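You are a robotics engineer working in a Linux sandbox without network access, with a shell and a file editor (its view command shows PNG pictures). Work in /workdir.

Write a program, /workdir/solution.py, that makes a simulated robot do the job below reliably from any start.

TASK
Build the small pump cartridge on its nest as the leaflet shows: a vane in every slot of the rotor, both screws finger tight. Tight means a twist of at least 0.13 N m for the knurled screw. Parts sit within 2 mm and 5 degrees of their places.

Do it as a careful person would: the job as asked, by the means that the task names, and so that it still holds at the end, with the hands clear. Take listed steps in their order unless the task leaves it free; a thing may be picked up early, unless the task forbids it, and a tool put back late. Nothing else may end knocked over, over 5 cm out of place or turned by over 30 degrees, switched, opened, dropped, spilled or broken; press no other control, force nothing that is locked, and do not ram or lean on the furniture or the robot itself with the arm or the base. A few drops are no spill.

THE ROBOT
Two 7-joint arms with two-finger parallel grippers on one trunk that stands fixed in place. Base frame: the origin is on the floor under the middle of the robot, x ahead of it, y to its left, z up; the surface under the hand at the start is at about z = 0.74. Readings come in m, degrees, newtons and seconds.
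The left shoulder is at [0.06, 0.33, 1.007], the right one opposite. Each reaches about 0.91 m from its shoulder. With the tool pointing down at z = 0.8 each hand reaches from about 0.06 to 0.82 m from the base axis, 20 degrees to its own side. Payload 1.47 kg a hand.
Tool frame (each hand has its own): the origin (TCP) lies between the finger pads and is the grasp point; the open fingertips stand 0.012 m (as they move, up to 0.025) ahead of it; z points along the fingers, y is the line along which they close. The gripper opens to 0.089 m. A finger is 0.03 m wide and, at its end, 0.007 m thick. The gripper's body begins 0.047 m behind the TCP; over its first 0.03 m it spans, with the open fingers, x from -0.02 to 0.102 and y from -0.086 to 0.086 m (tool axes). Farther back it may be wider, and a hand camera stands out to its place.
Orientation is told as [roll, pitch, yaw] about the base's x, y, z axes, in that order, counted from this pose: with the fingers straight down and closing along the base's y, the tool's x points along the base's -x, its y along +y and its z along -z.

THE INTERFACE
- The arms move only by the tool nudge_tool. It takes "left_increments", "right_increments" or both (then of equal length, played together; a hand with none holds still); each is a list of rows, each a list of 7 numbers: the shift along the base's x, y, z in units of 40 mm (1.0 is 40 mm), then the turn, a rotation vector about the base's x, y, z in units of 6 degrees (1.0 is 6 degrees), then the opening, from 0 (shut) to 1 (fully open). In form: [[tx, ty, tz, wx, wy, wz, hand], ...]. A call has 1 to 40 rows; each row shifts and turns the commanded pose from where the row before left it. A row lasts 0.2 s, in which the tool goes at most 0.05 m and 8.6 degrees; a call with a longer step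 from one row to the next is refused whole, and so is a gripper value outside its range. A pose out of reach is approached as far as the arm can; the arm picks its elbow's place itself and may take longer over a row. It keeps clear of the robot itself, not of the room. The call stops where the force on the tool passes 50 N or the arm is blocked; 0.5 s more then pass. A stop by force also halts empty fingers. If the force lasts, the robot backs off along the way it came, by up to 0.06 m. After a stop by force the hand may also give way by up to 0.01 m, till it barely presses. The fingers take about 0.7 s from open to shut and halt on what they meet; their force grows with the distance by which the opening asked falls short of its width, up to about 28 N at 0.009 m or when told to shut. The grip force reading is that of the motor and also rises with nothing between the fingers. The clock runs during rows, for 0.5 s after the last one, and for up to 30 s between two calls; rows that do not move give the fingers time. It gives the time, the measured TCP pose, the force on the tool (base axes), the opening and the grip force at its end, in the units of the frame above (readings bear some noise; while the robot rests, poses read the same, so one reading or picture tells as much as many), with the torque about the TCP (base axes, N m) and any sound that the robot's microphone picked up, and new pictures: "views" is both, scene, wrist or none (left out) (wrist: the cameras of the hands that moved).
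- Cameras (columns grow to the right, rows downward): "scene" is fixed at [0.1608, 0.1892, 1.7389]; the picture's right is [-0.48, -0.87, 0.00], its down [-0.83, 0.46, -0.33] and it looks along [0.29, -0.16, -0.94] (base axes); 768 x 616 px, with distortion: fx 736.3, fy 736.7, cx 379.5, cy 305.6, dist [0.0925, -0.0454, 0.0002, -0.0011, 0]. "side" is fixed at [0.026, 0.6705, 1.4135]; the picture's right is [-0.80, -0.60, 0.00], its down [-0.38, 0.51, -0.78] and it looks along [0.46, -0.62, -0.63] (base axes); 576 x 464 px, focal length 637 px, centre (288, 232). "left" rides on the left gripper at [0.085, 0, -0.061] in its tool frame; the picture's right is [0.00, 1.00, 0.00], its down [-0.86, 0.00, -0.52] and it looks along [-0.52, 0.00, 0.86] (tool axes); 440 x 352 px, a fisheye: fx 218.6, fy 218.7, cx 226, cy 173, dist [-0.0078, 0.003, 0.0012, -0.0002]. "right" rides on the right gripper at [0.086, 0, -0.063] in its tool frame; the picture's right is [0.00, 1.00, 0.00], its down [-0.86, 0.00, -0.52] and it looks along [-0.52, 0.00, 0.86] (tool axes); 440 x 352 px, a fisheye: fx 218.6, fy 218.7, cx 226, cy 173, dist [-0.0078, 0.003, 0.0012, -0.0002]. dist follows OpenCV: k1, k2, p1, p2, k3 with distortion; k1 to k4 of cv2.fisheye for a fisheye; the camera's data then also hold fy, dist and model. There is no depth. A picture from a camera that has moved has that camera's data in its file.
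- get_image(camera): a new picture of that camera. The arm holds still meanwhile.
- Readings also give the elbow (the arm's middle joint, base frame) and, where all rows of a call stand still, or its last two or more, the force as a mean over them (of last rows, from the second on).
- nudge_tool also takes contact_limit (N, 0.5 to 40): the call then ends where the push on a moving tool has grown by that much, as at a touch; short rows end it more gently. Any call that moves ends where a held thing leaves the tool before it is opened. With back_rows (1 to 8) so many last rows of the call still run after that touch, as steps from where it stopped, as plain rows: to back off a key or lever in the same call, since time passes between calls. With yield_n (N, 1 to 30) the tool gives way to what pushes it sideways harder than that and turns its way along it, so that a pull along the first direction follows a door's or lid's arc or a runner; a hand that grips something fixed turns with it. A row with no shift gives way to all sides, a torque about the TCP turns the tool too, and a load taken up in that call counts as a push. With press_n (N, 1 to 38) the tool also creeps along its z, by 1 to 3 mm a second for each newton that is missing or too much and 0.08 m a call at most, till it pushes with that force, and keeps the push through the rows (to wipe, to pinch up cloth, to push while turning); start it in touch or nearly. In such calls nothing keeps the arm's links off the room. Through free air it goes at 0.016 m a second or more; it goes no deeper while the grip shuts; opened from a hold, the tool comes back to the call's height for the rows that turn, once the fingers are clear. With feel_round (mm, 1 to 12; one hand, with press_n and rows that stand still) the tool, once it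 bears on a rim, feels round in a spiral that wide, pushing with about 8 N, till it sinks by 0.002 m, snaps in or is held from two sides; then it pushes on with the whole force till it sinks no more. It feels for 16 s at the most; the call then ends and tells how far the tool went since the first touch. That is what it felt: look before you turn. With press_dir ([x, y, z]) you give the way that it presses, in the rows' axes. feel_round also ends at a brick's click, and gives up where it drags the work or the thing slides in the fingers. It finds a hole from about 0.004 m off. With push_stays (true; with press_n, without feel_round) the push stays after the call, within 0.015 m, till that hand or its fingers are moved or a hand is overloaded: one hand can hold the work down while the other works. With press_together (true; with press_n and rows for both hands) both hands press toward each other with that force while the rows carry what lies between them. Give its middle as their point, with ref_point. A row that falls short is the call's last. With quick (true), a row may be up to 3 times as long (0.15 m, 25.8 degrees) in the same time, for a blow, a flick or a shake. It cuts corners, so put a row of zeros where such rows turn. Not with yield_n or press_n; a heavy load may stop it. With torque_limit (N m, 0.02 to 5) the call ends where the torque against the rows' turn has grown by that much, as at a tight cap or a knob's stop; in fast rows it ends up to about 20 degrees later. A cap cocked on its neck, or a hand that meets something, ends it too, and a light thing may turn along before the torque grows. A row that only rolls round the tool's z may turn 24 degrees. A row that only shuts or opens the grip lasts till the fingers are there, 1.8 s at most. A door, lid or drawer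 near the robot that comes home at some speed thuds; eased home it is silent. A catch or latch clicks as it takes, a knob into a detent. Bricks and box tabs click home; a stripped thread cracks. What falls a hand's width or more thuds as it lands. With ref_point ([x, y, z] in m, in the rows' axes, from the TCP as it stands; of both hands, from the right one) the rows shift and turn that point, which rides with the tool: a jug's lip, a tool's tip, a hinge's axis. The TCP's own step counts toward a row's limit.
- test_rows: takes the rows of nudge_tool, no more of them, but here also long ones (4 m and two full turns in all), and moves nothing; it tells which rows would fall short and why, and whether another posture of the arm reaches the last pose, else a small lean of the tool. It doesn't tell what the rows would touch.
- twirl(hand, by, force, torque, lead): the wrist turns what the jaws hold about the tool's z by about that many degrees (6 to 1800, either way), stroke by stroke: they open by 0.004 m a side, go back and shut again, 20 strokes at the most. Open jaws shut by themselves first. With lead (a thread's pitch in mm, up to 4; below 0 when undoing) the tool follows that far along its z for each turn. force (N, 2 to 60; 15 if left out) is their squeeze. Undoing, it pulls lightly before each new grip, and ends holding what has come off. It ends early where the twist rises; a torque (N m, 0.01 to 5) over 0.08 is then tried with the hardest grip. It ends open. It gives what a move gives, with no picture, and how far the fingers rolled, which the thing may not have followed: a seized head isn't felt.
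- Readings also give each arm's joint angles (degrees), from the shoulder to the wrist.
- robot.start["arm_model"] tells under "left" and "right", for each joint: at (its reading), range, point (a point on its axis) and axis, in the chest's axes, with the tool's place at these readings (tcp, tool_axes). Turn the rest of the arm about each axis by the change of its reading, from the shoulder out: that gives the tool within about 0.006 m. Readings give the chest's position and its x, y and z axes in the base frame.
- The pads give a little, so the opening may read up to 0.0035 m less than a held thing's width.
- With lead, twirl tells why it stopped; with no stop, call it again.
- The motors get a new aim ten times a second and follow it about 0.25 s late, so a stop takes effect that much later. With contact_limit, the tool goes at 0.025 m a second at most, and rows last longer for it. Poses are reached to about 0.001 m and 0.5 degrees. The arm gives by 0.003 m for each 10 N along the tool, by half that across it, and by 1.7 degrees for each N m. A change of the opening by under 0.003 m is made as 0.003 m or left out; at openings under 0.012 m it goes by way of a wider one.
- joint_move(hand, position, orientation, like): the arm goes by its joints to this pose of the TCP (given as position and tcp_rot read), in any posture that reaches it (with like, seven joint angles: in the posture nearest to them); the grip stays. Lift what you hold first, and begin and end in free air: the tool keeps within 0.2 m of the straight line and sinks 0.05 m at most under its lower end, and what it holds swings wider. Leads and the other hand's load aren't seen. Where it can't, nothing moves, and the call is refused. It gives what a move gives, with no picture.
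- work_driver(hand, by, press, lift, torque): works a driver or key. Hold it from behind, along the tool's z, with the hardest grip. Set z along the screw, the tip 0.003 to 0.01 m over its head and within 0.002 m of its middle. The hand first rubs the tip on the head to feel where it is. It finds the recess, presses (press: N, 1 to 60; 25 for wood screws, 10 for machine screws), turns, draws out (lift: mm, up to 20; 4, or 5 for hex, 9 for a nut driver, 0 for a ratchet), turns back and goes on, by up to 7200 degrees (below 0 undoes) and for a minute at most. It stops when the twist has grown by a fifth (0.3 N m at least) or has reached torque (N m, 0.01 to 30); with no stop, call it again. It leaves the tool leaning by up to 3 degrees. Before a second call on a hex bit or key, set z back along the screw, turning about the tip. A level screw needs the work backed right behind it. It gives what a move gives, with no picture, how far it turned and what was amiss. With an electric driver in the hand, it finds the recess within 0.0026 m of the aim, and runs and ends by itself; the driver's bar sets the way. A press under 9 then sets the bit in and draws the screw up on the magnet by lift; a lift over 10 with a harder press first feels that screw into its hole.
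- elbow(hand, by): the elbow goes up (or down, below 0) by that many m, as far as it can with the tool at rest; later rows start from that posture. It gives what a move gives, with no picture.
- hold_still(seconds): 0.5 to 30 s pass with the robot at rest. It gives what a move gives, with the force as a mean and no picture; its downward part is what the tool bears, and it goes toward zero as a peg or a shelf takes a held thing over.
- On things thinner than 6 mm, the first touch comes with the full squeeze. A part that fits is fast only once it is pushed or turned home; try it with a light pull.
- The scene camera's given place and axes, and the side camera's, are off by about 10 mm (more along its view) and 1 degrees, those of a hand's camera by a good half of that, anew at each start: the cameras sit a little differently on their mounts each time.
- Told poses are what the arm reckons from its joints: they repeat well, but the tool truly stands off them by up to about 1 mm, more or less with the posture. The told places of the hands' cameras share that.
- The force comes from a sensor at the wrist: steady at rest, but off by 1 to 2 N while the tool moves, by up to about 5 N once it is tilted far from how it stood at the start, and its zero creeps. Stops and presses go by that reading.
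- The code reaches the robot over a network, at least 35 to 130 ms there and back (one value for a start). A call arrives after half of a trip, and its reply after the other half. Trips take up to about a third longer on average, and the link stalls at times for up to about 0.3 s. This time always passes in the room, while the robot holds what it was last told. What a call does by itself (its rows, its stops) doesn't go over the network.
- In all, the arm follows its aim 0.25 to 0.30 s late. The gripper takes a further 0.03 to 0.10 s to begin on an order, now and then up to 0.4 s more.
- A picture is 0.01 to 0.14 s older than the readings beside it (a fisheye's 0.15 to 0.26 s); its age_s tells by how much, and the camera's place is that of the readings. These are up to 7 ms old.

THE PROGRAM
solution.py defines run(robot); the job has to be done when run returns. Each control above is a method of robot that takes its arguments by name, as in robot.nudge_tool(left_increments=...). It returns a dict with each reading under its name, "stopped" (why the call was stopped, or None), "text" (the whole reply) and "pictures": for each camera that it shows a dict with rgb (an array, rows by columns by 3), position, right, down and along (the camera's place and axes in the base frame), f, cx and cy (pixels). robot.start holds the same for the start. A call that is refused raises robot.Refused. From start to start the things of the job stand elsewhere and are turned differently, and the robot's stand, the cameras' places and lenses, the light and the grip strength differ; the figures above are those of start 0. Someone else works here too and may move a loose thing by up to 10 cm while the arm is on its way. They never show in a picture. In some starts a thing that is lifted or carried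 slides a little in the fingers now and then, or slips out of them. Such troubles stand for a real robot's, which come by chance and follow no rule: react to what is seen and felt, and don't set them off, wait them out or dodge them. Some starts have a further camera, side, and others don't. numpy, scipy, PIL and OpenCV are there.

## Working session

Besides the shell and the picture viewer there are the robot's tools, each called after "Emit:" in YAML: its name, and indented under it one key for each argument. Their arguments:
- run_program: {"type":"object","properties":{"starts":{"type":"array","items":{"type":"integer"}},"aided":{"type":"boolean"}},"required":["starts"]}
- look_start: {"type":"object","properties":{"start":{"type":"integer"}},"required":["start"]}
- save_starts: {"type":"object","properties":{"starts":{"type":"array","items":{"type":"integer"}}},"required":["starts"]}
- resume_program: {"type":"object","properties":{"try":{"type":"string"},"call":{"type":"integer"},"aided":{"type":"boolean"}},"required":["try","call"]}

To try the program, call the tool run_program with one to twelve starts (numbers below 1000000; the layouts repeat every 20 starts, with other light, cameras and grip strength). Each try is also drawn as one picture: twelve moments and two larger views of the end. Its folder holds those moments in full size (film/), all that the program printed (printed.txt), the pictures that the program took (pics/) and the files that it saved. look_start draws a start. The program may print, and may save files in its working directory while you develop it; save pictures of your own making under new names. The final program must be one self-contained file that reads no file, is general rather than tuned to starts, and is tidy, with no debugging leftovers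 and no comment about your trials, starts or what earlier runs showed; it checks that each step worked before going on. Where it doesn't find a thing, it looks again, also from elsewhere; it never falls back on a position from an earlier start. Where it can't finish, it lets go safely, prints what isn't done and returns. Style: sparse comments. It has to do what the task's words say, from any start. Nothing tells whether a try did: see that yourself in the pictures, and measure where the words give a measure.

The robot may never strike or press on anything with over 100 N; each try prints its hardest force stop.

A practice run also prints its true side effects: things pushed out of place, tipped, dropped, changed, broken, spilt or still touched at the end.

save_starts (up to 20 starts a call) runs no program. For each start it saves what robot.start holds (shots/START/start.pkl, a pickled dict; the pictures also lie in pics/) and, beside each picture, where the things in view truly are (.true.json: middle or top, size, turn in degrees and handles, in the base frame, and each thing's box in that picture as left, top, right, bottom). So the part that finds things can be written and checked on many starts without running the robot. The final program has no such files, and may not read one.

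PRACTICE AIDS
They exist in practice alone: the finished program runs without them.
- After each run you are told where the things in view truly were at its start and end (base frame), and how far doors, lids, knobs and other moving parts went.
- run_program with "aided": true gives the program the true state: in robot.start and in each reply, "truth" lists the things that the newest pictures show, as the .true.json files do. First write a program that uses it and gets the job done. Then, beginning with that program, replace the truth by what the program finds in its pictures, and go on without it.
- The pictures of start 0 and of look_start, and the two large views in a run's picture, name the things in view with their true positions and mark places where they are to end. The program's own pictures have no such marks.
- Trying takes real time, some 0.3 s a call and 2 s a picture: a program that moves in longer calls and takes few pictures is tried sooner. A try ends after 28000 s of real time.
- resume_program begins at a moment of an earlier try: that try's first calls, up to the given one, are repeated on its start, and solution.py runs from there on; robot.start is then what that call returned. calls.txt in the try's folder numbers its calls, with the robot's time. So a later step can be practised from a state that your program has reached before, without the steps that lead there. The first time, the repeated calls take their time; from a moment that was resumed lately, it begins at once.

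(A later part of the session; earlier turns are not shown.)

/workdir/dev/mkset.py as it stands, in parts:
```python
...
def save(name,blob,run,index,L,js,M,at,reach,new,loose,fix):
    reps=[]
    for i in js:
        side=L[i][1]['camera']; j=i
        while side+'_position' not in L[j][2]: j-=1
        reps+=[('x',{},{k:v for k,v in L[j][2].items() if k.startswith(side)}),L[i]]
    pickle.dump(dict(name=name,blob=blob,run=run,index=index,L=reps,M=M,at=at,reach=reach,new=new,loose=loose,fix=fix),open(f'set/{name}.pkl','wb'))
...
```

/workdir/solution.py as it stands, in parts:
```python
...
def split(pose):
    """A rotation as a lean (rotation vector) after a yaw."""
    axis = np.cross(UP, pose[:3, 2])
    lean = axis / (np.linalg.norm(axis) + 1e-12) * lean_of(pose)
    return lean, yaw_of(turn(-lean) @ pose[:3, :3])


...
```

```bash
cd /workdir; ls runs/049_start94/pics/*.png | tail -30 | xargs -n1 basename | tr '\n' ' '; echo; sed -n 400,421p runs/049_start94/calls.txt | tr '\n' ';'; python3 - <<'E'
from PIL import Image, ImageDraw
import glob
f=sorted(glob.glob('runs/049_start94/pics/*.png'))[-24:]
W=Image.new('RGB',(440*5,352*5))
for i,p in enumerate(f):
    im=Image.open(p).convert('RGB').resize((440,352)); ImageDraw.Draw(im).text((5,5),p.split('/')[-1],fill=(255,255,0)); W.paste(im,(440*(i%5),352*(i//5)))
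W.save('/tmp/s94.png')
f=sorted(glob.glob('runs/049_start93/pics/*.png'))[-14:]
W=Image.new('RGB',(440*4,352*4))
for i,p in enumerate(f):
    im=Image.open(p).convert('RGB').resize((440,352)); ImageDraw.Draw(im).text((5,5),p.split('/')[-1],fill=(255,255,0)); W.paste(im,(440*(i%4),352*(i//4)))
W.save('/tmp/s93.png')
E
sed -n 1180,1300p solution.py; sed -n 1346,1480p solution.py
```

```text
405_right.png 423_right.png 429_right.png 444_right.png 449_right.png 453_right.png 455_right.png 458_right.png 460_right.png 462_right.png 464_right.png 467_right.png 469_right.png 471_right.png 473_right.png 475_right.png 477_right.png 480_right.png 482_right.png 485_right.png 491_right.png 495_right.png 497_right.png 499_right.png 501_right.png 504_right.png 506_right.png 508_right.png 510_right.png 512_right.png 
400 761.2 s get_image;401 763.0 s nudge_tool;402 765.0 s nudge_tool;403 766.4 s nudge_tool;404 768.1 s nudge_tool;405 768.2 s get_image;406 770.2 s nudge_tool;407 773.0 s nudge_tool;408 777.5 s nudge_tool;409 777.6 s get_image;410 781.6 s nudge_tool;411 781.8 s get_image;412 785.8 s nudge_tool;413 785.9 s get_image;414 789.9 s nudge_tool;415 790.0 s get_image;416 819.6 s nudge_tool;417 819.7 s get_image;418 823.3 s nudge_tool;419 823.4 s get_image;420 827.3 s nudge_tool;421 827.4 s get_image;    def on_bench(self, part):
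        return part in self.large and part.pose[2, 3] < TABLE + 1 and lean_of(part.pose) < 1

    def spot(self, view, part, wary):
        """A last look at a part before it is gripped."""
        if self.on_bench(part):
            return self.locate([view], part, 40)
        if part.parent:
            return (self.measure(view, part.parent, 3, 3) > SEEN
                    and (self.measure(view, part, 0.7) > GLIMPSED or not wary))
        view.posts = self.posts(part)
        pose, score = fit_loose([view], part.kind.outline, part.pose, (1.5, 1.5, 0.02, 0.02, 0.02, 3))
        if score > SEEN:
            part.put(pose)
        return True

    def slot_brightness(self, slot):
        """The inside of a slot against the ring, seen from across the rotor, where an empty one is black."""
        arm, way = self.nearest(shifted(slot, UP * 80), 25), bearing(slot[:3, 3] - self.rotor.pose[:3, 3])
        eye = flat(*slot[:2, 3], TABLE + 120, way) @ flat(-80)
        hands = [eye @ flat(yaw=yaw) @ flat(*-arm.mount[:2, 3]) for yaw in (0, 30, -30, 55, -55)]
        self.travel(arm, max(hands, key=lambda hand: arm.reaches(hand, -math.inf)), OPEN)
        view = arm.look()
        self.measure(view, self.rotor)
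        pose = flat(*self.rotor.pose[:3, 3], way + wrap(yaw_of(self.rotor.pose) - way, 36))
        patches = block((19.5, 25), (-0.4, 0.4), (24, 24), (6, 2, 1)), arc(37, 24, 20, span=(-50, 50))[:, :3]
        inside, ring = (np.median(view.sample(view.project(apply(pose, patch))[None]).mean(2)) for patch in patches)
        return inside / ring

    def in_hand(self, view, part):
        if part not in self.large:
            return
        local = inverse(view.pose) @ view.hand @ flat(*part.local[:3, 3] + UP * part.kind.height / 2)
        rest = flat(z=-part.kind.height / 2) @ frame(rotation=part.local[:3, :3])
        sights = [(view, part.kind.shape, lambda x: local @ twist(x) @ rest)]
        x, share = max((refine(sights, (0.04, 1, 4, 0.3, 2, 3), (4, 3, 2, 1.5, 1.5), (0, 0, -drop, 0, 0, 0))
                        for drop in (0, 3, 6, 9, 12)), key=lambda f: f[1])
        if share > 0.4:
            part.local = inverse(view.hand) @ view.pose @ local @ twist(x) @ rest

    # ------------------------------------------------------------ handling

    def seats(self, part):
        """The free places for a part."""
        yaw = yaw_of(self.plate.local)
        if part is self.plate:
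            return [Seat(self.nest, flat(0, 0, PLATE_TOP - 21.1, half), 45) for half in (0, 180)]
        if part is self.ring:
            return [Seat(self.nest, flat(0, 0, PLATE_TOP, yaw + half), 44) for half in (0, 180)]
        if part is self.cover:
            return [Seat(self.nest, flat(0, 0, RING_TOP, yaw + half), 20) for half in (0, 180)]
        if part is self.rotor:
            return [Seat(self.nest, flat(0, 0, PLATE_TOP, slot), 24, TABLE + RING_TOP) for slot in range(0, 360, 36)]
        if part.name == "vane":
            seats = [Seat(self.rotor, flat(*polar(VANE_CIRCLE, slot), slot + half), 24, TABLE + RING_TOP)
                     for slot in range(0, 360, 36) for half in (0, 180)]
        else:
            host, angles, z, entry = ((self.plate, DOWEL_ANGLES, 12.1, 9) if part.name == "dowel"
                                      else (self.cover, SCREW_ANGLES, -24, 36))
            seats = [Seat(host, flat(*polar(HOLE_CIRCLE, angle)[:2], z, spin), entry)
                     for angle in angles for spin in range(0, 360, 30)]
        return [seat for seat in seats
                if all(apart(seat.pose, other.pose) > 6 for other in self.fitted if other.name == part.name)]

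    def pockets(self, part):
        """The free pockets for a part in its tray."""
        tray, places = {"vane": (self.vane_tray, VANE_POCKETS), "dowel": (self.pin_tray, DOWEL_POCKETS),
                        "screw": (self.pin_tray, SCREW_POCKETS)}.get(part.name, (None, []))
        others = [other.local for other in self.things if other.parent is tray and other is not part]
        return [Seat(tray, place, tray.kind.height - 5) for place in places
                if all(apart(other, place) > 6 for other in others)]

    def grid(self, step, margin):
        """Places all over the part of the bench where the things were set out."""
        spans = (self.area + np.outer((-1, 1), margin)).T
        return block(*spans, (TABLE, TABLE), [int(np.ptp(span) / step) + 2 for span in spans] + [1])

    def spots(self, part, arm):
        """Roomy places on the bench for an arm to put a part, the best first, each with an arm that can take it on."""
        def slack(arm, point):
            return arm.slack(flat(*point[:2], TABLE + 120)) if np.hypot(*(point - arm.shoulder)[:2]) > 330 else 0

        takers = sorted(self.arms, key=lambda taker: -slack(taker, self.nest.pose[:3, 3]))
        takers = takers[:1 + (slack(takers[1], self.nest.pose[:3, 3]) > 15)]
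        places = self.grid(45, (-25, 230))
        room = gaps(places, self.posts(part))[0].min(1)
        for k in np.argsort(0.15 * np.hypot(*(places - part.pose[:3, 3]).T[:2]) - np.minimum(room, 130)):
            if room[k] > sum(part.kind.bodies[0][2:5]) + 35 and slack(arm, places[k]) > 35:
                yield from ((taker, places[k]) for taker in takers if slack(taker, places[k]) > 35)

    def stands(self, part):
        return [Seat(None, flat(*place, yaw), 0) for arm in self.arms
                for _, place in itertools.islice(self.spots(part, arm), 5) for yaw in range(0, 360, 30)]

    def berths(self, part, arm):
        """Places for a part as it lies, turned so that a hand has room to upend it."""
        points, posts = hand_points(10, 40), self.posts(part)
        for (taker, place), side in itertools.product(self.spots(part, arm), (90, -90)):
            way = taker.heading(flat(*place)) + side
            hand = low_hand(place + UP * 4 + polar(part.kind.height / 2 - 10, way), polar(1, way), 10)
            if (all(taker.reaches(shifted(hand, UP * lift), 25) for lift in (0, 80))
                    and all(np.linalg.norm(place - at) > 40 for at in part.sighted)
                    and self.room(apply(hand, points), posts) > 10):
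                for half in (0,) if part.name == "screw" else (0, 180):
                    rotation = turn(UP * (way + half - bearing(part.pose[:3, 2]))) @ part.pose[:3, :3]
                    yield Seat(None, resting(part.kind, rotation, *place[:2], TABLE), 0)

    def ways(self, part):
        """Grasps and the places that they can serve: first its seat, then steps on the way there."""
        lean = lean_of(part.pose)
        if self.on_bench(part) or part not in self.large and lean < 10:
            yield upright_grasps(part), self.seats(part)
        if part in self.large:
            yield upright_grasps(part), self.stands(part)
        elif not part.parent:
            if abs(lean - 88) < 10:
                yield upending_grasps(part), self.stands(part) if part.name == "vane" else self.seats(part)
            yield lifting_grasps(part), [seat for arm in self.arms
                                         for seat in itertools.islice(self.berths(part, arm), 8)]

    def room(self, points, posts):
    def pick(self, part):
        if part.parent and part.parent not in self.inspected:
            self.inspect(part.parent)
        for attempt in range(5):
            arm, grasp, seat = self.plan(part)
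            self.use(arm)
            part.put(grasp.part, part.parent)
            goal = part.pose @ grasp.hand
            way = part.pose[:3, 2] if part in self.large else UP
            depth = (part.hull @ way).max() - apply(goal, (0, 0, -fingertip(grasp.width))) @ way
            depth = max(depth, part.hull[:, 2].max() - lowest_finger(goal, grasp.width))
            self.travel(arm, shifted(goal, way * (depth + 25)), grasp.opening)
            if not self.spot(arm.look(), part, not attempt):
                self.inspect(part.parent or part)
                continue
            if alike(grasp.part, part.pose, 6, 6):
                break
        else:
            raise Lost(f"the {part.name} is not where it was seen")
        goal, unloaded = part.pose @ grasp.hand, arm.force[2]
        part.misses.append(goal)
        over = shifted(goal, way * (depth + 5))
        arm.go(over, speed=15, rest=1)
        if grasp.opening - grasp.width < 8:
            arm.settle(over, 0.5)
        on_floor = lowest_finger(goal, grasp.width) < part.hull[:, 2].min() + 2
        touched = not arm.push(goal, 2 if on_floor else 3, 4)
        if touched and arm.pose[2, 3] > goal[2, 3] + (1.8 if on_floor else 2.5):
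            raise Lost(f"the fingers met something at the {part.name}")
        if on_floor and (touched or arm.go(shifted(arm.aim, -UP * 4), speed=1, contact_limit=2.5)):
            goal = shifted(goal, UP * (arm.pose[2, 3] - goal[2, 3]))
        arm.grip(0, 2)
        if not max(grasp.width - 3.5, 2) < arm.width < grasp.width + 2:
            arm.grip(grasp.opening)
            raise Lost(f"the {part.name} is not in the fingers")
        self.origin = Seat(part.parent, part.local, part.parent.kind.height - 5 if part.parent else 0)
        off_centre = twist(untwist(inverse(arm.pose) @ goal) * (1, 0, 1, 0, 1, 0))
        part.local, part.parent = off_centre @ inverse(grasp.hand), arm
        arm.load, arm.grasped, arm.gape = part, arm.width, grasp.opening
        arm.rise(self.origin.entry + 12, 6, 2)
        if part in self.large:
            self.in_hand(arm.look(), part)
        elif not self.origin.host and unloaded - arm.force[2] > 1.35:
            arm.lower(goal[2, 3], 2, 4)
            raise Lost(f"something else came up with the {part.name}")
        part.misses.pop()
        return arm, seat

    def mouth(self, view, part, seat):
        """Where a part has to be aimed, going by a fresh look at what takes it."""
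        if seat.host not in (None, self.nest):
            self.measure(view, seat.host)
        pose = seat.pose
        if seat.floor > TABLE:
            self.measure(view, self.ring)
            if part is self.rotor:
                return flat(*self.ring.pose[:2, 3], pose[2, 3], yaw_of(pose))
            way, span = self.slot_span(pose)
            return shifted(pose, way * (min((SLOT_ROOT + span) / 2, VANE_CIRCLE + 0.8) - VANE_CIRCLE))
        return pose

    def gauge(self, arm, part, seat):
        """Touches the flat beside a hole, to learn how far the part hangs out of the fingers."""
        beside = shifted(seat.pose, UP * seat.entry + 0.3 * (seat.host.pose - seat.pose)[:3, 3] * (1, 1, 0))
        arm.go(shifted(beside, UP * 14) @ inverse(part.local), speed=10)
        arm.push(shifted(beside, -UP * 4) @ inverse(part.local), 1.5, 4)
        part.put(shifted(part.pose, UP * (beside[2, 3] - 0.3 - part.pose[2, 3])), arm)
        arm.rise(6)

    def peck(self, arm, part, mouth, entry):
        """Finds a hole by light touches all round it; rubbing would turn a part that is held by one corner."""
        for radius, angle in [(0, 0), *itertools.product((1.3, 2.5), range(0, 360, 45))]:
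            place = shifted(mouth, polar(radius, angle))
            arm.go(shifted(arm.aim, UP * 2), shifted(place, UP * (entry + 2)) @ inverse(part.local), speed=2, rest=1)
            arm.go(shifted(arm.aim, -UP * 5.5), speed=0.7, contact_limit=3)
            if part.pose[2, 3] < mouth[2, 3] + entry - 1.2:
                return place
        raise Stuck(f"the {part.name} does not find its hole")

    def insert(self, arm, part, seat):
        """Brings a held part into its seat, as deep as the fingers can go."""
        def hand(pose, height):
            return shifted(pose, UP * height) @ inverse(part.local)

        self.travel(arm, hand(seat.pose, seat.entry + 14))
        for attempt in range(4):
            view = arm.look()
            self.in_hand(view, part)
            mouth = self.mouth(view, part, seat)
            if seat.host is self.plate:
                self.gauge(arm, part, seat)
            depth = max(seat.floor + 1 - lowest_finger(hand(mouth, 0), arm.width), 0)
            end = hand(mouth, depth or 3)[2, 3]
            leeway = 12 if part.name == "screw" or seat.host in (None, self.pin_tray) else 2.5
            over = hand(mouth, seat.entry + 2)
            if arm.push(over, 3, 4):
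                arm.settle(over)
            if seat.host is self.plate and lean_of(over) > 26:
                mouth = self.peck(arm, part, mouth, seat.entry)
            if part is self.rotor and arm.push(hand(mouth, seat.entry - 2), 1, 9):
                mouth = seat.pose
            if arm.push(hand(mouth, max(seat.entry - 5, depth or 3)), 1, 9):
                arm.lower(end, 2, 8)
            if attempt and arm.pose[2, 3] > end + leeway:
                arm.feel(2 + attempt)
            if arm.pose[2, 3] < end + leeway:
                break
            arm.rise(hand(mouth, seat.entry + 14)[2, 3] - arm.pose[2, 3], 6, 0)
            arm.go(hand(seat.pose, seat.entry + 14), speed=6, rest=3)
        else:
            raise Stuck(f"the {part.name} does not go in")
        if seat.host is self.rotor:
            self.root_vane(arm, part)
        elif seat.host is self.nest and part is not self.rotor and not attempt:
            arm.settle(hand(seat.pose, part.pose[2, 3] - seat.pose[2, 3]))
        if not depth:
            arm.lower(hand(mouth, -2)[2, 3], 1.5, 5)

    def root_vane(self, arm, vane):
        """Turns the rotor true by the vane, and brings the vane just short of the root of its slot. There it is
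        held leaning outwards, so that it lands on its outer corner and rocks towards the root."""
        middle = flat(*self.rotor.pose[:2, 3])
        way = self.slot_span(vane.pose)[0]
        error = wrap(bearing(way) - yaw_of(self.nest.pose), 36)
        if abs(error) > 1.5:
            steps = [middle @ flat(yaw=-error * share) @ inverse(middle) for share in (0.25, 0.5, 0.75, 1)]
            arm.go(*[step @ arm.aim for step in steps], speed=1.5, contact_limit=8)
            correction = middle @ flat(yaw=-wrap(yaw_of(self.rotor.local), 36)) @ inverse(middle)
            self.rotor.put(correction @ self.rotor.pose, self.nest)
            way = self.slot_span(vane.pose)[0]
        if self.slot_span(vane.pose)[1] < VANE_CIRCLE + 7:
            return
        for _ in range(2):
            arm.go(shifted(arm.aim, -5 * way), speed=0.7, contact_limit=3)
            if apart(vane.pose, self.rotor.pose) < VANE_CIRCLE + 0.3:
```

View /tmp/s94.png

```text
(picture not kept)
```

View /tmp/s93.png

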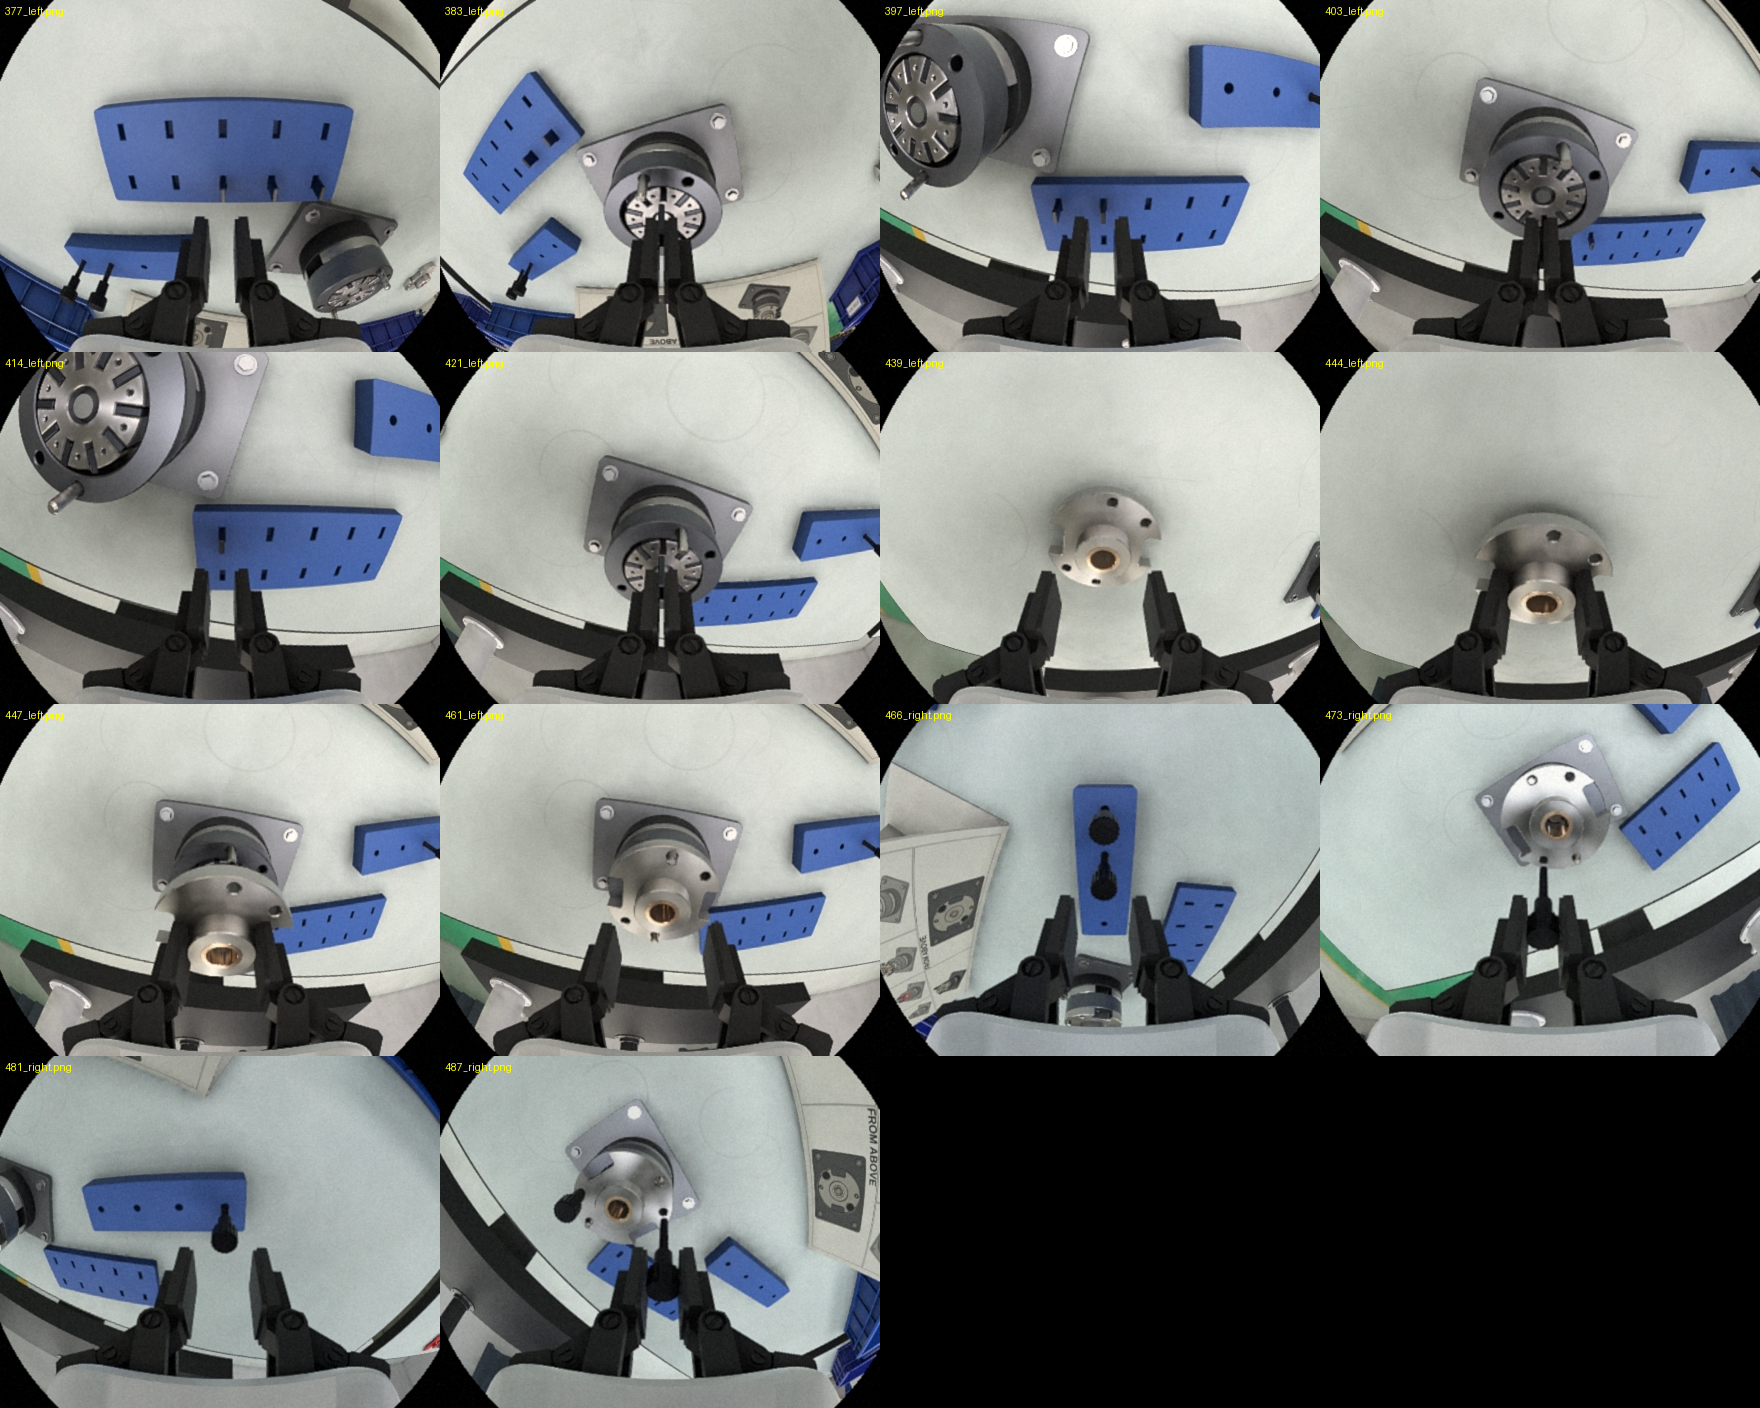

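```bash
cd /workdir; grep -n "^def \|^class \|    def " solution.py | sed -n 60,200p | tr '\n' ';' | tr -s ' '; echo; sed -n 1500,1825p solution.py
```

```text
480: def search(self, shape, rest, period, allowed, gap, count):;513:class Trouble(Exception):;517:class Lost(Trouble):;521:class Stuck(Trouble):;525:class Cramped(Stuck):;529:class Short(Stuck):;533:def fingertip(width):;538:def block(x, y, z, counts=(2, 2, 2)):;542:def hand_boxes(width, tip=None):;548:def hand_points(width, opening):;562:def split(pose):;569:class Arm:;570: def __init__(self, robot, side):;581: def read(self, reply):;582: def value(name):;591: def heading(self, pose):;594: def winding(self, pose):;598: def slack(self, pose):;604: def reaches(self, pose, slack=12):;610: def rows_to(self, goals, speed, spin=8.2):;633: def still(self, count):;636: def send(self, rows, **options):;657: def go(self, *goals, speed=40, rest=0, **options):;660: def twisted(self):;663: def swing(self, goal):;679: def miss(self, goal):;682: def settle(self, goal, tolerance=0.35):;692: def rise(self, by, speed=8, rest=1):;695: def push(self, goal, speed=2, limit=6):;707: def lower(self, height, speed=2, limit=6):;710: def feel(self, width):;713: def grip(self, opening, rest=1):;717: def twirl(self, by, torque):;722: def look(self):;733:def disc(radius, top, x=0, y=0):;737:def slab(half_x, half_y, top, radius=0):;741:class Kind:;745: def __init__(self, name, shape, bodies, width=0, opening=0, tip=0, closings=(), offsets=(0,), outline=None, boss=0):;780:class Thing:;781: def __init__(self, name, local=np.eye(4), parent=None):;786: def pose(self):;790: def hull(self):;793: def put(self, pose, parent=None):;796: def posts(self):;806:class Seat:;810: def __init__(self, host, local, entry, floor=TABLE):;814: def pose(self):;818:def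 gaps(points, posts):;827:def ground(points, posts, margin=0.0):;832:def free_by(points, posts):;836:def can_rest(points, posts):;844:def clearance(points, posts):;851:def lowest_finger(hand, width):;855:def resting(kind, rotation, x, y, level):;860:def end_for_end(part):;873:def pads(x, y, z, closing, tilt, width):;878:def upright_grasps(part):;888:def low_hand(corner, axis, width):;895:def upending_grasps(part):;907:def lifting_grasps(part):;935:def near_yaw(pose, like, period):;939:def stretch(view):;944:def closest(views, pose):;948:class Cell:;949: def __init__(self, robot):;963: def placed(self):;966: def posts(self, *without):;969: def park(self, arm):;974: def use(self, arm):;981: def nearest(self, pose, enough=40):;986: def travel(self, arm, goal, opening=None):;996: def cross(self, arm, goal, opening):;1027: def sweep(self, x):;1032: def find_nest(self, views):;1033: def sighting(view):;1043: def survey(self, views):;1066: def orient_pin_tray(self, views):;1068: def brightness(pose):;1076: def calibrate(self, arm):;1102: def locate(x, k):;1106: def misfit(x):;1120: def set_up(self):;1134: def measure(self, view, thing, leeway=1.0, turning=2.0):;1142: def locate(self, views, thing, reach, centre=None):;1159: def overlook(self, pose, winding=180, height=140, beyond=45):;1169: def inspect(self, thing):;1180: def on_bench(self, part):;1183: def spot(self, view, part, wary):;1196: def slot_brightness(self, slot):;1209: def in_hand(self, view, part):;1222: def seats(self, part):;1244: def pockets(self, part):;1252: def grid(self, step, margin):;1257: def spots(self, part, arm):;1259: def slack(arm, point):;1270: def stands(self, part):;1274: def berths(self, part, arm):;1287: def ways(self, part):;1300: def room(self, points, posts):;1304: def plan(self, part):;1339: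 def slot_span(self, pose):;1346: def pick(self, part):;1394: def mouth(self, view, part, seat):;1407: def gauge(self, arm, part, seat):;1415: def peck(self, arm, part, mouth, entry):;1425: def insert(self, arm, part, seat):;1427: def hand(pose, height):;1464: def root_vane(self, arm, vane):;1489: def tamp(self, arm):;1495: def release(self, arm, part, seat):;1511: def verify(self, arm, part):;1523: def advance(self, part):;1538: def lose(self, part):;1549: def check_dowels(self):;1557: def unjam(self):;1566: def build(self, part):;1591: def build_all(self, parts):;1605: def tighten(self, screw):;1609: def hand(tip):;1612: def twirl(by):;1635: def way_out(self, part):;1642: def gap(shift):;1645: def room(hand, shift=0):;1648: def worth(shift):;1665: def drag(self, part):;1677: def recognise(self, views, part, centre, reach):;1727: def look_for(self, part, centre, reach, windings):;1738: def slot_taken(self, vane):;1750: def sighting(self, part, centre, doubts):;1765: def hunt(self, part):;1789:def let_go(cell):;1804:def run(robot):;
        if seat.floor > TABLE:
            depth = part.kind.height - part.kind.tip
            arm.grip(0)
            if arm.width > 2:
                arm.grip(arm.gape)
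                arm.rise(depth + 8)
                if not self.tamp(arm):
                    raise Lost(f"the {part.name} sticks out")
            arm.opening = arm.gape
        arm.rise(depth + 25, 10, 3)

    def verify(self, arm, part):
        if part.name in ("vane", "screw"):
            return
        view, seat = arm.look(), part.pose
        if part is self.rotor:
            yaws = yaw_of(seat) + np.arange(-18, 18, 2)
            part.put(search(view, ROTOR, seat[:2, 3], 1, 0.7, seat[2, 3], yaws)[0][1], self.nest)
        if self.measure(view, part) < (SEEN if part in self.large else GLIMPSED) or apart(part.pose, seat) > 2.5:
            raise Lost(f"the {part.name} does not sit right")
        if part.name == "dowel":
            self.measure(view, self.plate)

    def advance(self, part):
        """Takes a part to its seat, or a step on the way there."""
        arm, seat = self.pick(part)
        try:
            self.insert(arm, part, seat)
        except Stuck:
            seat = self.origin
            self.insert(arm, part, seat)
        self.release(arm, part, seat)
        if seat.host is None:
            part.lost = True
        elif seat is not self.origin:
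            self.fitted.append(part)
            self.verify(arm, part)

    def lose(self, part):
        """Lets go of what may be left in the fingers, and backs off."""
        arm = self.active
        if arm.load:
            arm.load = None
            arm.grip(arm.gape, 8)
        part.put(part.pose)
        part.lost = True
        if part in self.fitted:
            self.fitted.remove(part)

    def check_dowels(self):
        """Puts back any dowel that a falling ring has knocked out."""
        views = [self.overlook(self.nest.pose, winding, 125, 10) for winding in (135, 225)]
        for dowel in self.dowels:
            if max(self.measure(view, dowel) for view in views) < SEEN:
                self.lose(dowel)
        self.build_all(self.dowels)

    def unjam(self):
        """Presses down a rotor that has fallen onto the shaft and stuck there."""
        above = flat(*self.nest.pose[:2, 3], self.rotor.hull[:, 2].max() + 12 + fingertip(0))
        arm = self.nearest(above, 25)
        self.travel(arm, above @ flat(yaw=arm.heading(above) + 180), 0.001)
        self.tamp(arm)
        arm.rise(30, 10)
        raise Lost("the rotor had stuck on the shaft")

    def build(self, part):
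        for _ in range(16):
            try:
                if part.lost:
                    self.hunt(part)
                    if part is self.ring and self.on_bench(part):
                        self.check_dowels()
                    if part is self.rotor and part not in self.fitted and apart(part.pose, self.nest.pose) < 4:
                        self.unjam()
                if part not in self.fitted:
                    self.advance(part)
                if part in self.fitted:
                    return
            except Lost:
                self.lose(part)
            except Short:
                if self.active.load:
                    raise
            except Cramped:
                if part.parent or part in self.large:
                    raise
                with contextlib.suppress(Short):
                    self.drag(part)
        raise Stuck(f"the {part.name} could not be fitted")

    def build_all(self, parts):
        """Fits parts of a kind; one that cannot be got at waits until the others are out of the way."""
        waiting, failures = [part for part in parts if part not in self.fitted], 0
        while waiting:
            part = waiting.pop(0)
            try:
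                self.build(part)
                failures = 0
            except Stuck:
                waiting.append(part)
                failures += 1
                if failures >= len(waiting) or self.active.load:
                    raise

    def tighten(self, screw):
        """Runs a screw down until it is tight; the height of its head tells that it has gone all the way."""
        arm = self.nearest(shifted(screw.pose, UP * 100), 25)

        def hand(tip):
            return flat(*screw.pose[:2, 3], TABLE + tip + fingertip(0), arm.heading(screw.pose) + 180)

        def twirl(by):
            self.travel(arm, hand(SCREW_TOP + 16), screw.kind.opening)
            if not arm.push(hand(SCREW_TOP - 8.5), 3, 4):
                raise Trouble("the fingers met something at a screw")
            stopped = arm.twirl(by, TIGHT)
            arm.grip(screw.kind.opening)
            arm.rise(22, 10)
            return stopped or ""

        for _ in range(3):
            tight = any("torque asked" in twirl(1080) for _ in range(4))
            self.travel(arm, hand(SCREW_TOP + 14), 0.001)
            arm.go(hand(SCREW_TOP - 5), speed=1, contact_limit=3)
            head = arm.pose[2, 3] - fingertip(0) - TABLE
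            arm.rise(12)
            if tight and abs(head - SCREW_TOP) < 1.5:
                return
            if tight:
                twirl(-540)
        raise Trouble("a screw does not get tight")

    # ------------------------------------------------------------ parts that have fallen

    def way_out(self, part):
        """The arm, the hand on top of a part, and the shift that takes the part where it has the most room."""
        hull, posts, points = part.hull, self.posts(part), hand_points(0, 0)
        weight = apply(part.pose, UP * (58 if part.name == "screw" else part.kind.height / 2))
        firm = hull[np.hypot(*(hull - weight).T[:2]) < 13]
        walls, top = posts[posts[:, 6] > hull[:, 2].min() + 2], firm[firm[:, 2] > firm[:, 2].max() - 1.5].mean(0)

        def gap(shift):
            return np.maximum(*gaps(hull + shift, walls)).min()

        def room(hand, shift=0):
            return min(self.room(apply(hand, points) + shift, posts), 5)

        def worth(shift):
            return min(gaps(hull + shift, walls)[0].min(), 35) - 0.05 * np.hypot(*(top + shift)[:2] - self.area.mean(0))

        shifts = [(worth(shift), shift)
                  for shift in (polar(length, way) for length in (20, 40, 60) for way in range(0, 360, 10))
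                  if all(gap(shift * share) > min(gap(0), 1) - 0.6 for share in np.linspace(0, 1, 13))]
        hands = [(0.15 * abs(tilt) + 0.2 * abs(x) + 0.5 * abs(y), pads(*top, closing, tilt, 0) @ flat(-x, y))
                 for closing in range(0, 360, 15) for y in (0, -4, 4) for sign in (-1, 1)
                 for tilt, x in sign * np.array([(0, 3), (0, 9), (0, 12), (10, 13), (22, 13), (7, -12), (15, -12)])]
        hands = [(3 * room(hand) - cost + min(arm.slack(hand), 60) / 30 + (arm is self.active), arm, hand)
                 for cost, hand in hands for arm in self.arms if arm.reaches(hand) and room(hand) > 1]
        options = [(merit + gain, arm, hand, shift) for merit, arm, hand in hands for gain, shift in shifts]
        for _, arm, hand, shift in sorted(options, key=lambda option: -option[0])[:3000]:
            if arm.reaches(shifted(hand, shift)) and all(room(hand, shift * share / 8) > 1 for share in range(1, 9)):
                return arm, hand, shift
        raise Stuck(f"no hand can get at the {part.name}")

    def drag(self, part):
        """Draws a part out of a tight place, under the tips of the shut fingers."""
        arm, hand, shift = self.way_out(part)
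        self.use(arm)
        self.travel(arm, shifted(hand, UP * 25), 0.001)
        arm.go(shifted(hand, UP * 12), speed=8, rest=1)
        if arm.go(shifted(hand, -UP * 4), speed=1, contact_limit=2.5):
            arm.rise(-1.6)
            arm.go(shifted(arm.aim, shift), speed=3, contact_limit=12)
        arm.rise(25)
        part.lost = True

    def recognise(self, views, part, centre, reach):
        """The poses that a part may have near a place, each with its score and its seat if it is in one."""
        kind, shape, posts = part.kind, part.kind.outline, self.posts()
        for view in views:
            for thing in self.placed():
                view.posts = self.posts(thing)
                view.discount(thing.kind.outline, thing.pose)
            view.posts = posts
        stack = Stack(views, centre[:2, 3], reach, 1.5 if part in self.large else 1.0)
        heights = ground(stack.grid.reshape(-1, 3), posts).reshape(stack.grid.shape[:2]).round(1)
        level, leaning = RESTS.get(part.name, DISC_RESTS)
        starts = [centre @ frame(-shape.middle)]
        if part in self.large and apart(self.nest.pose, centre) < 1.4 * reach:
            starts += [best_spin(views, shape, self.seats(part)[0].pose @ twist((0, 0, lift, *polar(7, way))))
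                       for lift in range(4, 29, 6) for way in range(0, 360, 90)]
        guesses = [(*fit_loose(views, shape, start, FREE), False) for start in starts]
        for height in np.unique(heights):
            top = cv2.erode((heights == height).astype(np.uint8), np.ones((int(9 / stack.step),) * 2))
            for rest in level + leaning if top.any() else ():
                overhang = 7 if rest in level else 7 + max(shape.radius, kind.height / 2)
                allowed = cv2.dilate(top, np.ones((2 * int(overhang / stack.step) + 1,) * 2)) > 0
                period = shape.period if not any(rest) else 180 if rest in level and 90 in rest else 360
                rotation = turn((rest[0], 0, 0)) @ turn(UP * rest[1])
                poses = stack.search(shape, resting(kind, rotation, 0, 0, height), period, allowed,
                                     *((3, 24) if rest in level and part not in self.large else (8, 8)))
                guesses += [(*fit_loose(views, shape, pose, HELD, (2.5,)), rest in level) for pose in poses
                            if part in self.large or np.maximum(*gaps(apply(pose, kind.hull), posts)).min() > -4]
        found = []
        for guess, _, is_level in sorted(guesses, key=lambda guess: -guess[1])[:30]:
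            if part in self.large and not is_level:
                guess = best_spin(views, shape, fit_loose(views, shape, guess, FREE)[0])
            for (spread, credit), slide in itertools.product(((FREE, 0.9), (HELD, 1.0))[:1 + is_level],
                                                             (-2.5, 2.5) if part.name == "dowel" else (0,)):
                pose, score = fit_loose(views, shape, guess @ flat(z=slide), spread)
                hull = apply(pose, kind.hull)
                borne = (hull[:, 2].min() > TABLE - 4 and free_by(hull, posts).min() < 5 if part in self.large
                         else can_rest(hull, posts))
                if borne and pose[0, 3] < self.back:
                    found.append((credit * score, pose, None))
        seats = [] if part.name == "vane" else self.seats(part)
        for seat in self.pockets(part) + seats[::1 if part in self.large else 12]:
            if apart(seat.pose, centre) < 1.4 * reach:
                spins = range(-18, 18, 6) if part is self.rotor else (0,)
                pose, score = max((fit_loose(views, shape, seat.pose @ flat(yaw=spin), (0.7, 0.7, *LEVEL, 2))
                                   for spin in spins), key=lambda f: f[1])
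                found.append((1.1 * score, pose, seat))
        found = [(score - 0.04 * sum(np.linalg.norm(apply(pose, shape.middle) - at) < 3 for at in part.sighted),
                  pose, seat) for score, pose, seat in found]
        return sorted(found, key=lambda f: -f[0])

    def look_for(self, part, centre, reach, windings):
        stand = flat(*np.clip(centre[:2, 3], *(self.area + ((-40, -150), (10, 150)))), TABLE)
        if self.active and self.active.winding(self.active.pose) > 180:
            windings = windings[::-1]
        views = [self.overlook(stand, winding, 125, 10) for winding in windings]
        for thing in self.large[1:]:
            if self.on_bench(thing) and not thing.lost and apart(thing.pose, centre) < reach + thing.kind.shape.radius:
                self.locate(views, thing, 30)
        found = self.recognise(views, part, centre, reach)
        return found

    def slot_taken(self, vane):
        """The slot into which a vane has fallen by itself, if it has."""
        seat = min(self.seats(vane), key=lambda seat: apart(seat.pose, vane.pose))
        if apart(seat.pose, vane.pose) > 20 or self.slot_brightness(seat.pose) < 0.37:
            return None
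        arm, way = self.active, bearing(seat.pose[:3, 3] - self.rotor.pose[:3, 3])
        hands = [pads(*self.rotor.pose[:3, 3] + polar(12, way) + UP * 40, way + side, 0, 0) for side in (90, -90)]
        self.travel(arm, min(hands, key=lambda hand: abs(arm.winding(hand) - 180)), 0.001)
        flush = self.tamp(arm)
        arm.rise(30, 10)
        return seat if flush else None

    def sighting(self, part, centre, doubts):
        """The best guess at a part near a place; what is doubtful gets a closer look, once."""
        middle = frame(part.kind.outline.middle)
        found, earlier = self.look_for(part, centre, 125, (45, 135, 225, 315)), len(doubts)
        if not found or found[0][0] < 0.6:
            if part.name == "vane" and apart(centre, part.pose) < 20 and (seat := self.slot_taken(part)):
                return 1.0, seat.pose, seat
            for score, pose, _ in found:
                if score > 0.3 and len(doubts) < earlier + 3 and all(apart(pose @ middle, at) > 15 for at in doubts):
                    doubts.append(pose @ middle)
            found = [(min(0.8 * score, SURE), pose, seat) for score, pose, seat in found]
            for doubt in doubts[earlier:]:
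                found += self.look_for(part, doubt, 30, (30, 100, 180, 260, 330))
        return max(found, key=lambda f: f[0], default=(0, None, None))

    def hunt(self, part):
        """Finds a part round the place where it was last, or else anywhere on the bench."""
        last, doubts = part.pose @ frame(part.kind.outline.middle), []
        best = (min(0.27 + 0.03 * part.guesses, SURE), None, None)
        others = sorted((flat(*place) for place in self.grid(200, (0, 60))), key=lambda pose: apart(pose, last))
        for centre in [last] + others:
            best = max(best, self.sighting(part, centre, doubts), key=lambda f: f[0])
            if best[0] > SURE:
                break
        else:
            part.guesses += 1
        _, pose, seat = best
        if pose is None:
            raise Stuck(f"the {part.name} is nowhere to be seen")
        part.sighted.append(apply(pose, part.kind.outline.middle))
        part.put(pose, seat and seat.host)
        part.put(max(end_for_end(part), key=lambda pose: pose[2, 2]), part.parent)
        part.lost = False
        if seat and seat.host.name not in TRAYS:
            self.fitted.append(part)


# ---------------------------------------------------------------- the job

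def let_go(cell):
    """Sets down what is still held, and takes the hands away."""
    arm = cell.active
    if arm and arm.load:
        part = arm.load
        arm.load = None
        _, place = next(cell.spots(part, arm), (None, None))
        if place is not None:
            cell.travel(arm, shifted(arm.aim, place + UP * 40 - part.pose[:3, 3]))
        arm.lower(arm.aim[2, 3] + TABLE - 3 - part.hull[:, 2].min(), 3, 4)
        arm.grip(arm.gape, 4)
    if arm:
        cell.park(arm)


def run(robot):
    cell = Cell(robot)
    steps = [("find the parts", cell.set_up),
             ("fit the port plate", lambda: cell.build(cell.plate)),
             ("fit the dowels", lambda: cell.build_all(cell.dowels)),
             ("fit the ring", lambda: cell.build(cell.ring)),
             ("fit the rotor", lambda: cell.build(cell.rotor)),
             ("fit the vanes", lambda: cell.build_all(cell.vanes)),
             ("fit the cover", lambda: cell.build(cell.cover)),
             ("put in the screws", lambda: cell.build_all(cell.screws)),
             ("tighten the screws", lambda: [cell.tighten(screw) for screw in cell.screws + cell.screws[:1]])]
    try:
        while steps:
            steps[0][1]()
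            steps.pop(0)
        print("The cartridge is built and both screws are tight.")
    except Exception as trouble:
        print(f"Stopped: {trouble}. Not done: {', '.join(name for name, _ in steps)}.")
    try:
        let_go(cell)
    except Exception as trouble:
        print(f"The hands may not be clear: {trouble}.")
```

```bash
cd /workdir; sed -n 1040,1180p solution.py; ls dev src
```

```text
            raise Lost("the nest is not to be seen")
        self.nest.put(flat(*pose[:2, 3], TABLE, yaw_of(pose)))

    def survey(self, views):
        """Finds the parts and the trays; where two of them fit a place, the one that fits better has it."""
        found, missing = [], self.large[1:]
        for view in views:
            view.pose = view.hand @ view.arm.mount
        for thing in missing:
            shape, guesses = thing.kind.shape, []
            for view in views:
                guesses += (search_blue(view, *TRAYS[thing.name], stretch(view), STRETCH) if thing.name in TRAYS
                            else search(view, shape, stretch(view), STRETCH, 1.6, count=3))
            for _, guess in sorted(guesses, key=lambda f: -f[0])[:14]:
                found.append((*fit_loose(closest(views, guess), shape, guess, HELD, (4, 3, 2, 1.5, 1.5)), thing))
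        for pose, score, thing in sorted(found, key=lambda f: -f[1]):
            if score > 0.5 and thing in missing and all(other in missing or apart(pose, other.pose) > 45
                                                        for other in self.large):
                thing.put(flat(*pose[:2, 3], TABLE, yaw_of(pose)))
                missing.remove(thing)
        if missing:
            raise Lost(f"the {missing[0].name} is not to be seen")
        self.area = np.sort([thing.pose[:2, 3] for thing in self.large], 0)[[0, -1]]
        self.back = self.area[1, 0] + 90
        self.orient_pin_tray(closest(views, self.pin_tray.pose))

    def orient_pin_tray(self, views):
        """The end with the black screw heads is the darker one."""
        def brightness(pose):
            heads = np.vstack([apply(pose @ pocket, arc(4, 70, 8)[:, :3]) for pocket in SCREW_POCKETS])
            pixels = [view.project(heads) for view in views]
            values = np.vstack([view.sample(at[None])[0, view.shows(at)] for view, at in zip(views, pixels)])
            return values.max(1).mean() if len(values) else 100

        self.pin_tray.put(min((self.pin_tray.pose @ flat(yaw=yaw) for yaw in (0, 180)), key=brightness))

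    def calibrate(self, arm):
        """Finds how the hand's camera sits on its mount, and the nest, from looks all round it."""
        self.use(arm)
        nest = self.nest.pose
        views, seen = [], []
        for winding, height, back, aside in ((180, 160, 30, 0), (270, 120, 0, 50), (330, 140, 0, -40),
                                             (225, 110, 0, -50), (130, 110, 10, 50), (80, 120, 60, 0), (35, 130, 0, 0)):
            heading = arm.heading(nest)
            spot = flat(*nest[:2, 3], TABLE + height, heading) @ flat(-back, aside)
            while arm.slack(spot) < 25:
                spot = shifted(spot, -polar(5, heading))
            spot = flat(*spot[:3, 3], arm.heading(spot) + arm.sign * winding)
            if arm.aim[2, 3] > HIGH:
                arm.swing(spot)
            arm.go(spot, rest=3)
            view = arm.look()
            _, guess = max((search(view, NEST, nest[:2, 3], 50, 1.4, TABLE + dz, yaw_of(nest) + np.arange(-8, 9, 2))[0]
                            for dz in range(-28, 29, 4)), key=lambda f: f[0])
            pose, share = fit([view], NEST, guess, (5, 5, 5, 1, 1, 2))
            if share > SEEN:
                views.append(view)
                seen.append(pose)
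        if len(views) < 4:
            raise Lost(f"the {arm.side} camera does not find the nest")
        nest = flat(*np.mean([pose[:2, 3] for pose in seen], 0), TABLE, yaw_of(seen[0]))

        def locate(x, k):
            wobble = twist(x[9 + 6 * k:15 + 6 * k]) if len(x) > 9 else np.eye(4)
            return inverse(views[k].hand @ wobble @ arm.mount @ twist(x[:6])) @ nest @ flat(x[6], x[7], 0, x[8])

        def misfit(x):
            return np.concatenate([0.02 * x[:6]] + [untwist(inverse(locate(x, k)) @ inverse(view.pose) @ pose)
                                                    for k, (view, pose) in enumerate(zip(views, seen))])

        start = np.r_[least_squares(misfit, np.zeros(9), loss="soft_l1").x, np.zeros(6 * len(views))]
        spread = [30] * 3 + [3] * 3 + [30, 30, 10] + ([0.5] * 3 + [0.12] * 3) * len(views)
        x, share = refine([(view, NEST, lambda x, k=k: locate(x, k)) for k, view in enumerate(views)],
                          spread, (3, 2, 1.5, 1.5), start)
        if share < SEEN:
            raise Lost(f"the {arm.side} camera's looks at the nest do not agree")
        arm.mount = arm.mount @ twist(x[:6])
        arm.nest = nest @ flat(x[6], x[7], 0, x[8])
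        self.nest.put(arm.nest)

    def set_up(self):
        for arm in self.arms:
            self.park(arm)
        for x in SWEEPS:
            try:
                views = self.sweep(x)
                self.find_nest(views)
                for arm in self.arms[::-1]:
                    self.calibrate(arm)
                return self.survey(views)
            except Trouble:
                if x == SWEEPS[-1]:
                    raise

    def measure(self, view, thing, leeway=1.0, turning=2.0):
        """Corrects the pose of a thing that is about where it is thought to be; tells how much of it was seen."""
        radii = (2, 1.5, 1.5) if leeway < 1 else (3, 2, 1.5, 1.5) if leeway < 2 else (4, 3, 2, 1.5, 1.5)
        pose, share = fit([view], thing.kind.shape, thing.pose, (leeway, leeway, *LEVEL, turning), radii)
        if share > SEEN:
            thing.put(flat(*pose[:2, 3], thing.pose[2, 3], yaw_of(pose)), thing.parent)
        return share

    def locate(self, views, thing, reach, centre=None):
        """Finds a large thing that stands on the bench."""
        centre, shape = thing.pose[:2, 3] if centre is None else centre, thing.kind.shape
        view = min(views, key=lambda view: np.linalg.norm(view.project((*centre, TABLE)) - view.centre + (0, 70)))
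        guesses = (search_blue(view, *TRAYS[thing.name], centre, reach, count=1) if thing.name in TRAYS
                   else search(view, shape, centre, reach, 1.0 if reach < 60 else 1.3, count=3))
        if len(views) > 1:
            guesses.append((0, thing.pose))
        fits = [fit(views, shape, guess, (3, 3, *LEVEL, 3)) for _, guess in guesses
                if all(apart(guess, other.pose) > 30 for other in self.large if other is not thing)]
        pose, share = max(fits, key=lambda f: f[1], default=(thing.pose, 0))
        pose = near_yaw(shifted(pose, UP * (TABLE - pose[2, 3])), thing.pose, shape.period)
        if share > 0.5:
            thing.put(pose)
            self.back = max(self.back, thing.hull[:, 0].max())
        return share > 0.5

    def overlook(self, pose, winding=180, height=140, beyond=45):
        """A look from above with a hand's camera."""
        arm = self.nearest(pose)
        heading = arm.heading(pose)
        spot = flat(*pose[:2, 3], TABLE + height, heading + arm.sign * winding) @ flat(beyond)
        while arm.slack(spot) < 20:
            spot = shifted(spot, -polar(5, heading))
        self.travel(arm, spot, OPEN)
        return arm.look()

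    def inspect(self, thing):
        """Looks for a large thing round its last place, from several sides if need be."""
        places = [(thing.pose, winding) for winding in (180, 90, 270)]
        if thing.name in TRAYS:
            places += [(flat(*place), 180) for place in self.grid(200, (0, 60))]
        for place, winding in places:
            if self.locate([self.overlook(place, winding)], thing, 130, place[:2, 3]):
                self.inspected.append(thing)
                return
        raise (Stuck if thing.name in TRAYS else Lost)(f"the {thing.name} is not to be seen")

    def on_bench(self, part):
dev:
a1.py
a2.py
a3.py
a4.py
a5.py
base.py
bench.py
build.sh
calls.py
cam.py
cases.py
cmp.py
det.py
dow.py
drops.py
drops2.py
e1.py
ev.sh
evl.sh
evs.py
final.py
final_025.py
final_031.py
final_034.py
final_037.py
final_049.py
full.py
hard.txt
harness.py
joints.py
lib.py
logs.py
m1.py
m2.py
m3.py
m3b.py
m4.py
m5.py
mc.py
mc.sh
meas.py
mkset.py
mkset2.py
mont.py
n1.py
pv.py
q.pkl
q19.pkl
q2.pkl
q3.pkl
q3b.pkl
q9.py
r1.py
r2.py
r3.py
r4.py
r5.py
r6.py
r7.py
r8.py
rot.py
set
sheet.py
show.py
sl2.py
slides.py
slots.py
stress.py
sv.py
svy.py
svy2.py
svy3.py
svy4.py
svy5.py
t1.py
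t2.py
t3.py
t4.py
t5.py
t_drag.py
t_drag2.py
t_tilt.py
tab.py
tr.py
tri.py
v
v1.py
v2.py
vr.pkl
vr.py
vr2.pkl
vr2.py
w1.py
w10.py
w11.py
w2.py
w3.py
w4.py
w5.py
w6.py
w7.py
w8.py
w9.py
x1.py
x2.py
x3.py
x4.py
x5.py
x6.py
x7.py
x8.py
y1.py
y2.py
z1.py

src:
__pycache__
a_shapes.py
b_vision.py
c_arm.py
d_things.py
e_cell.py
f_run.py
```

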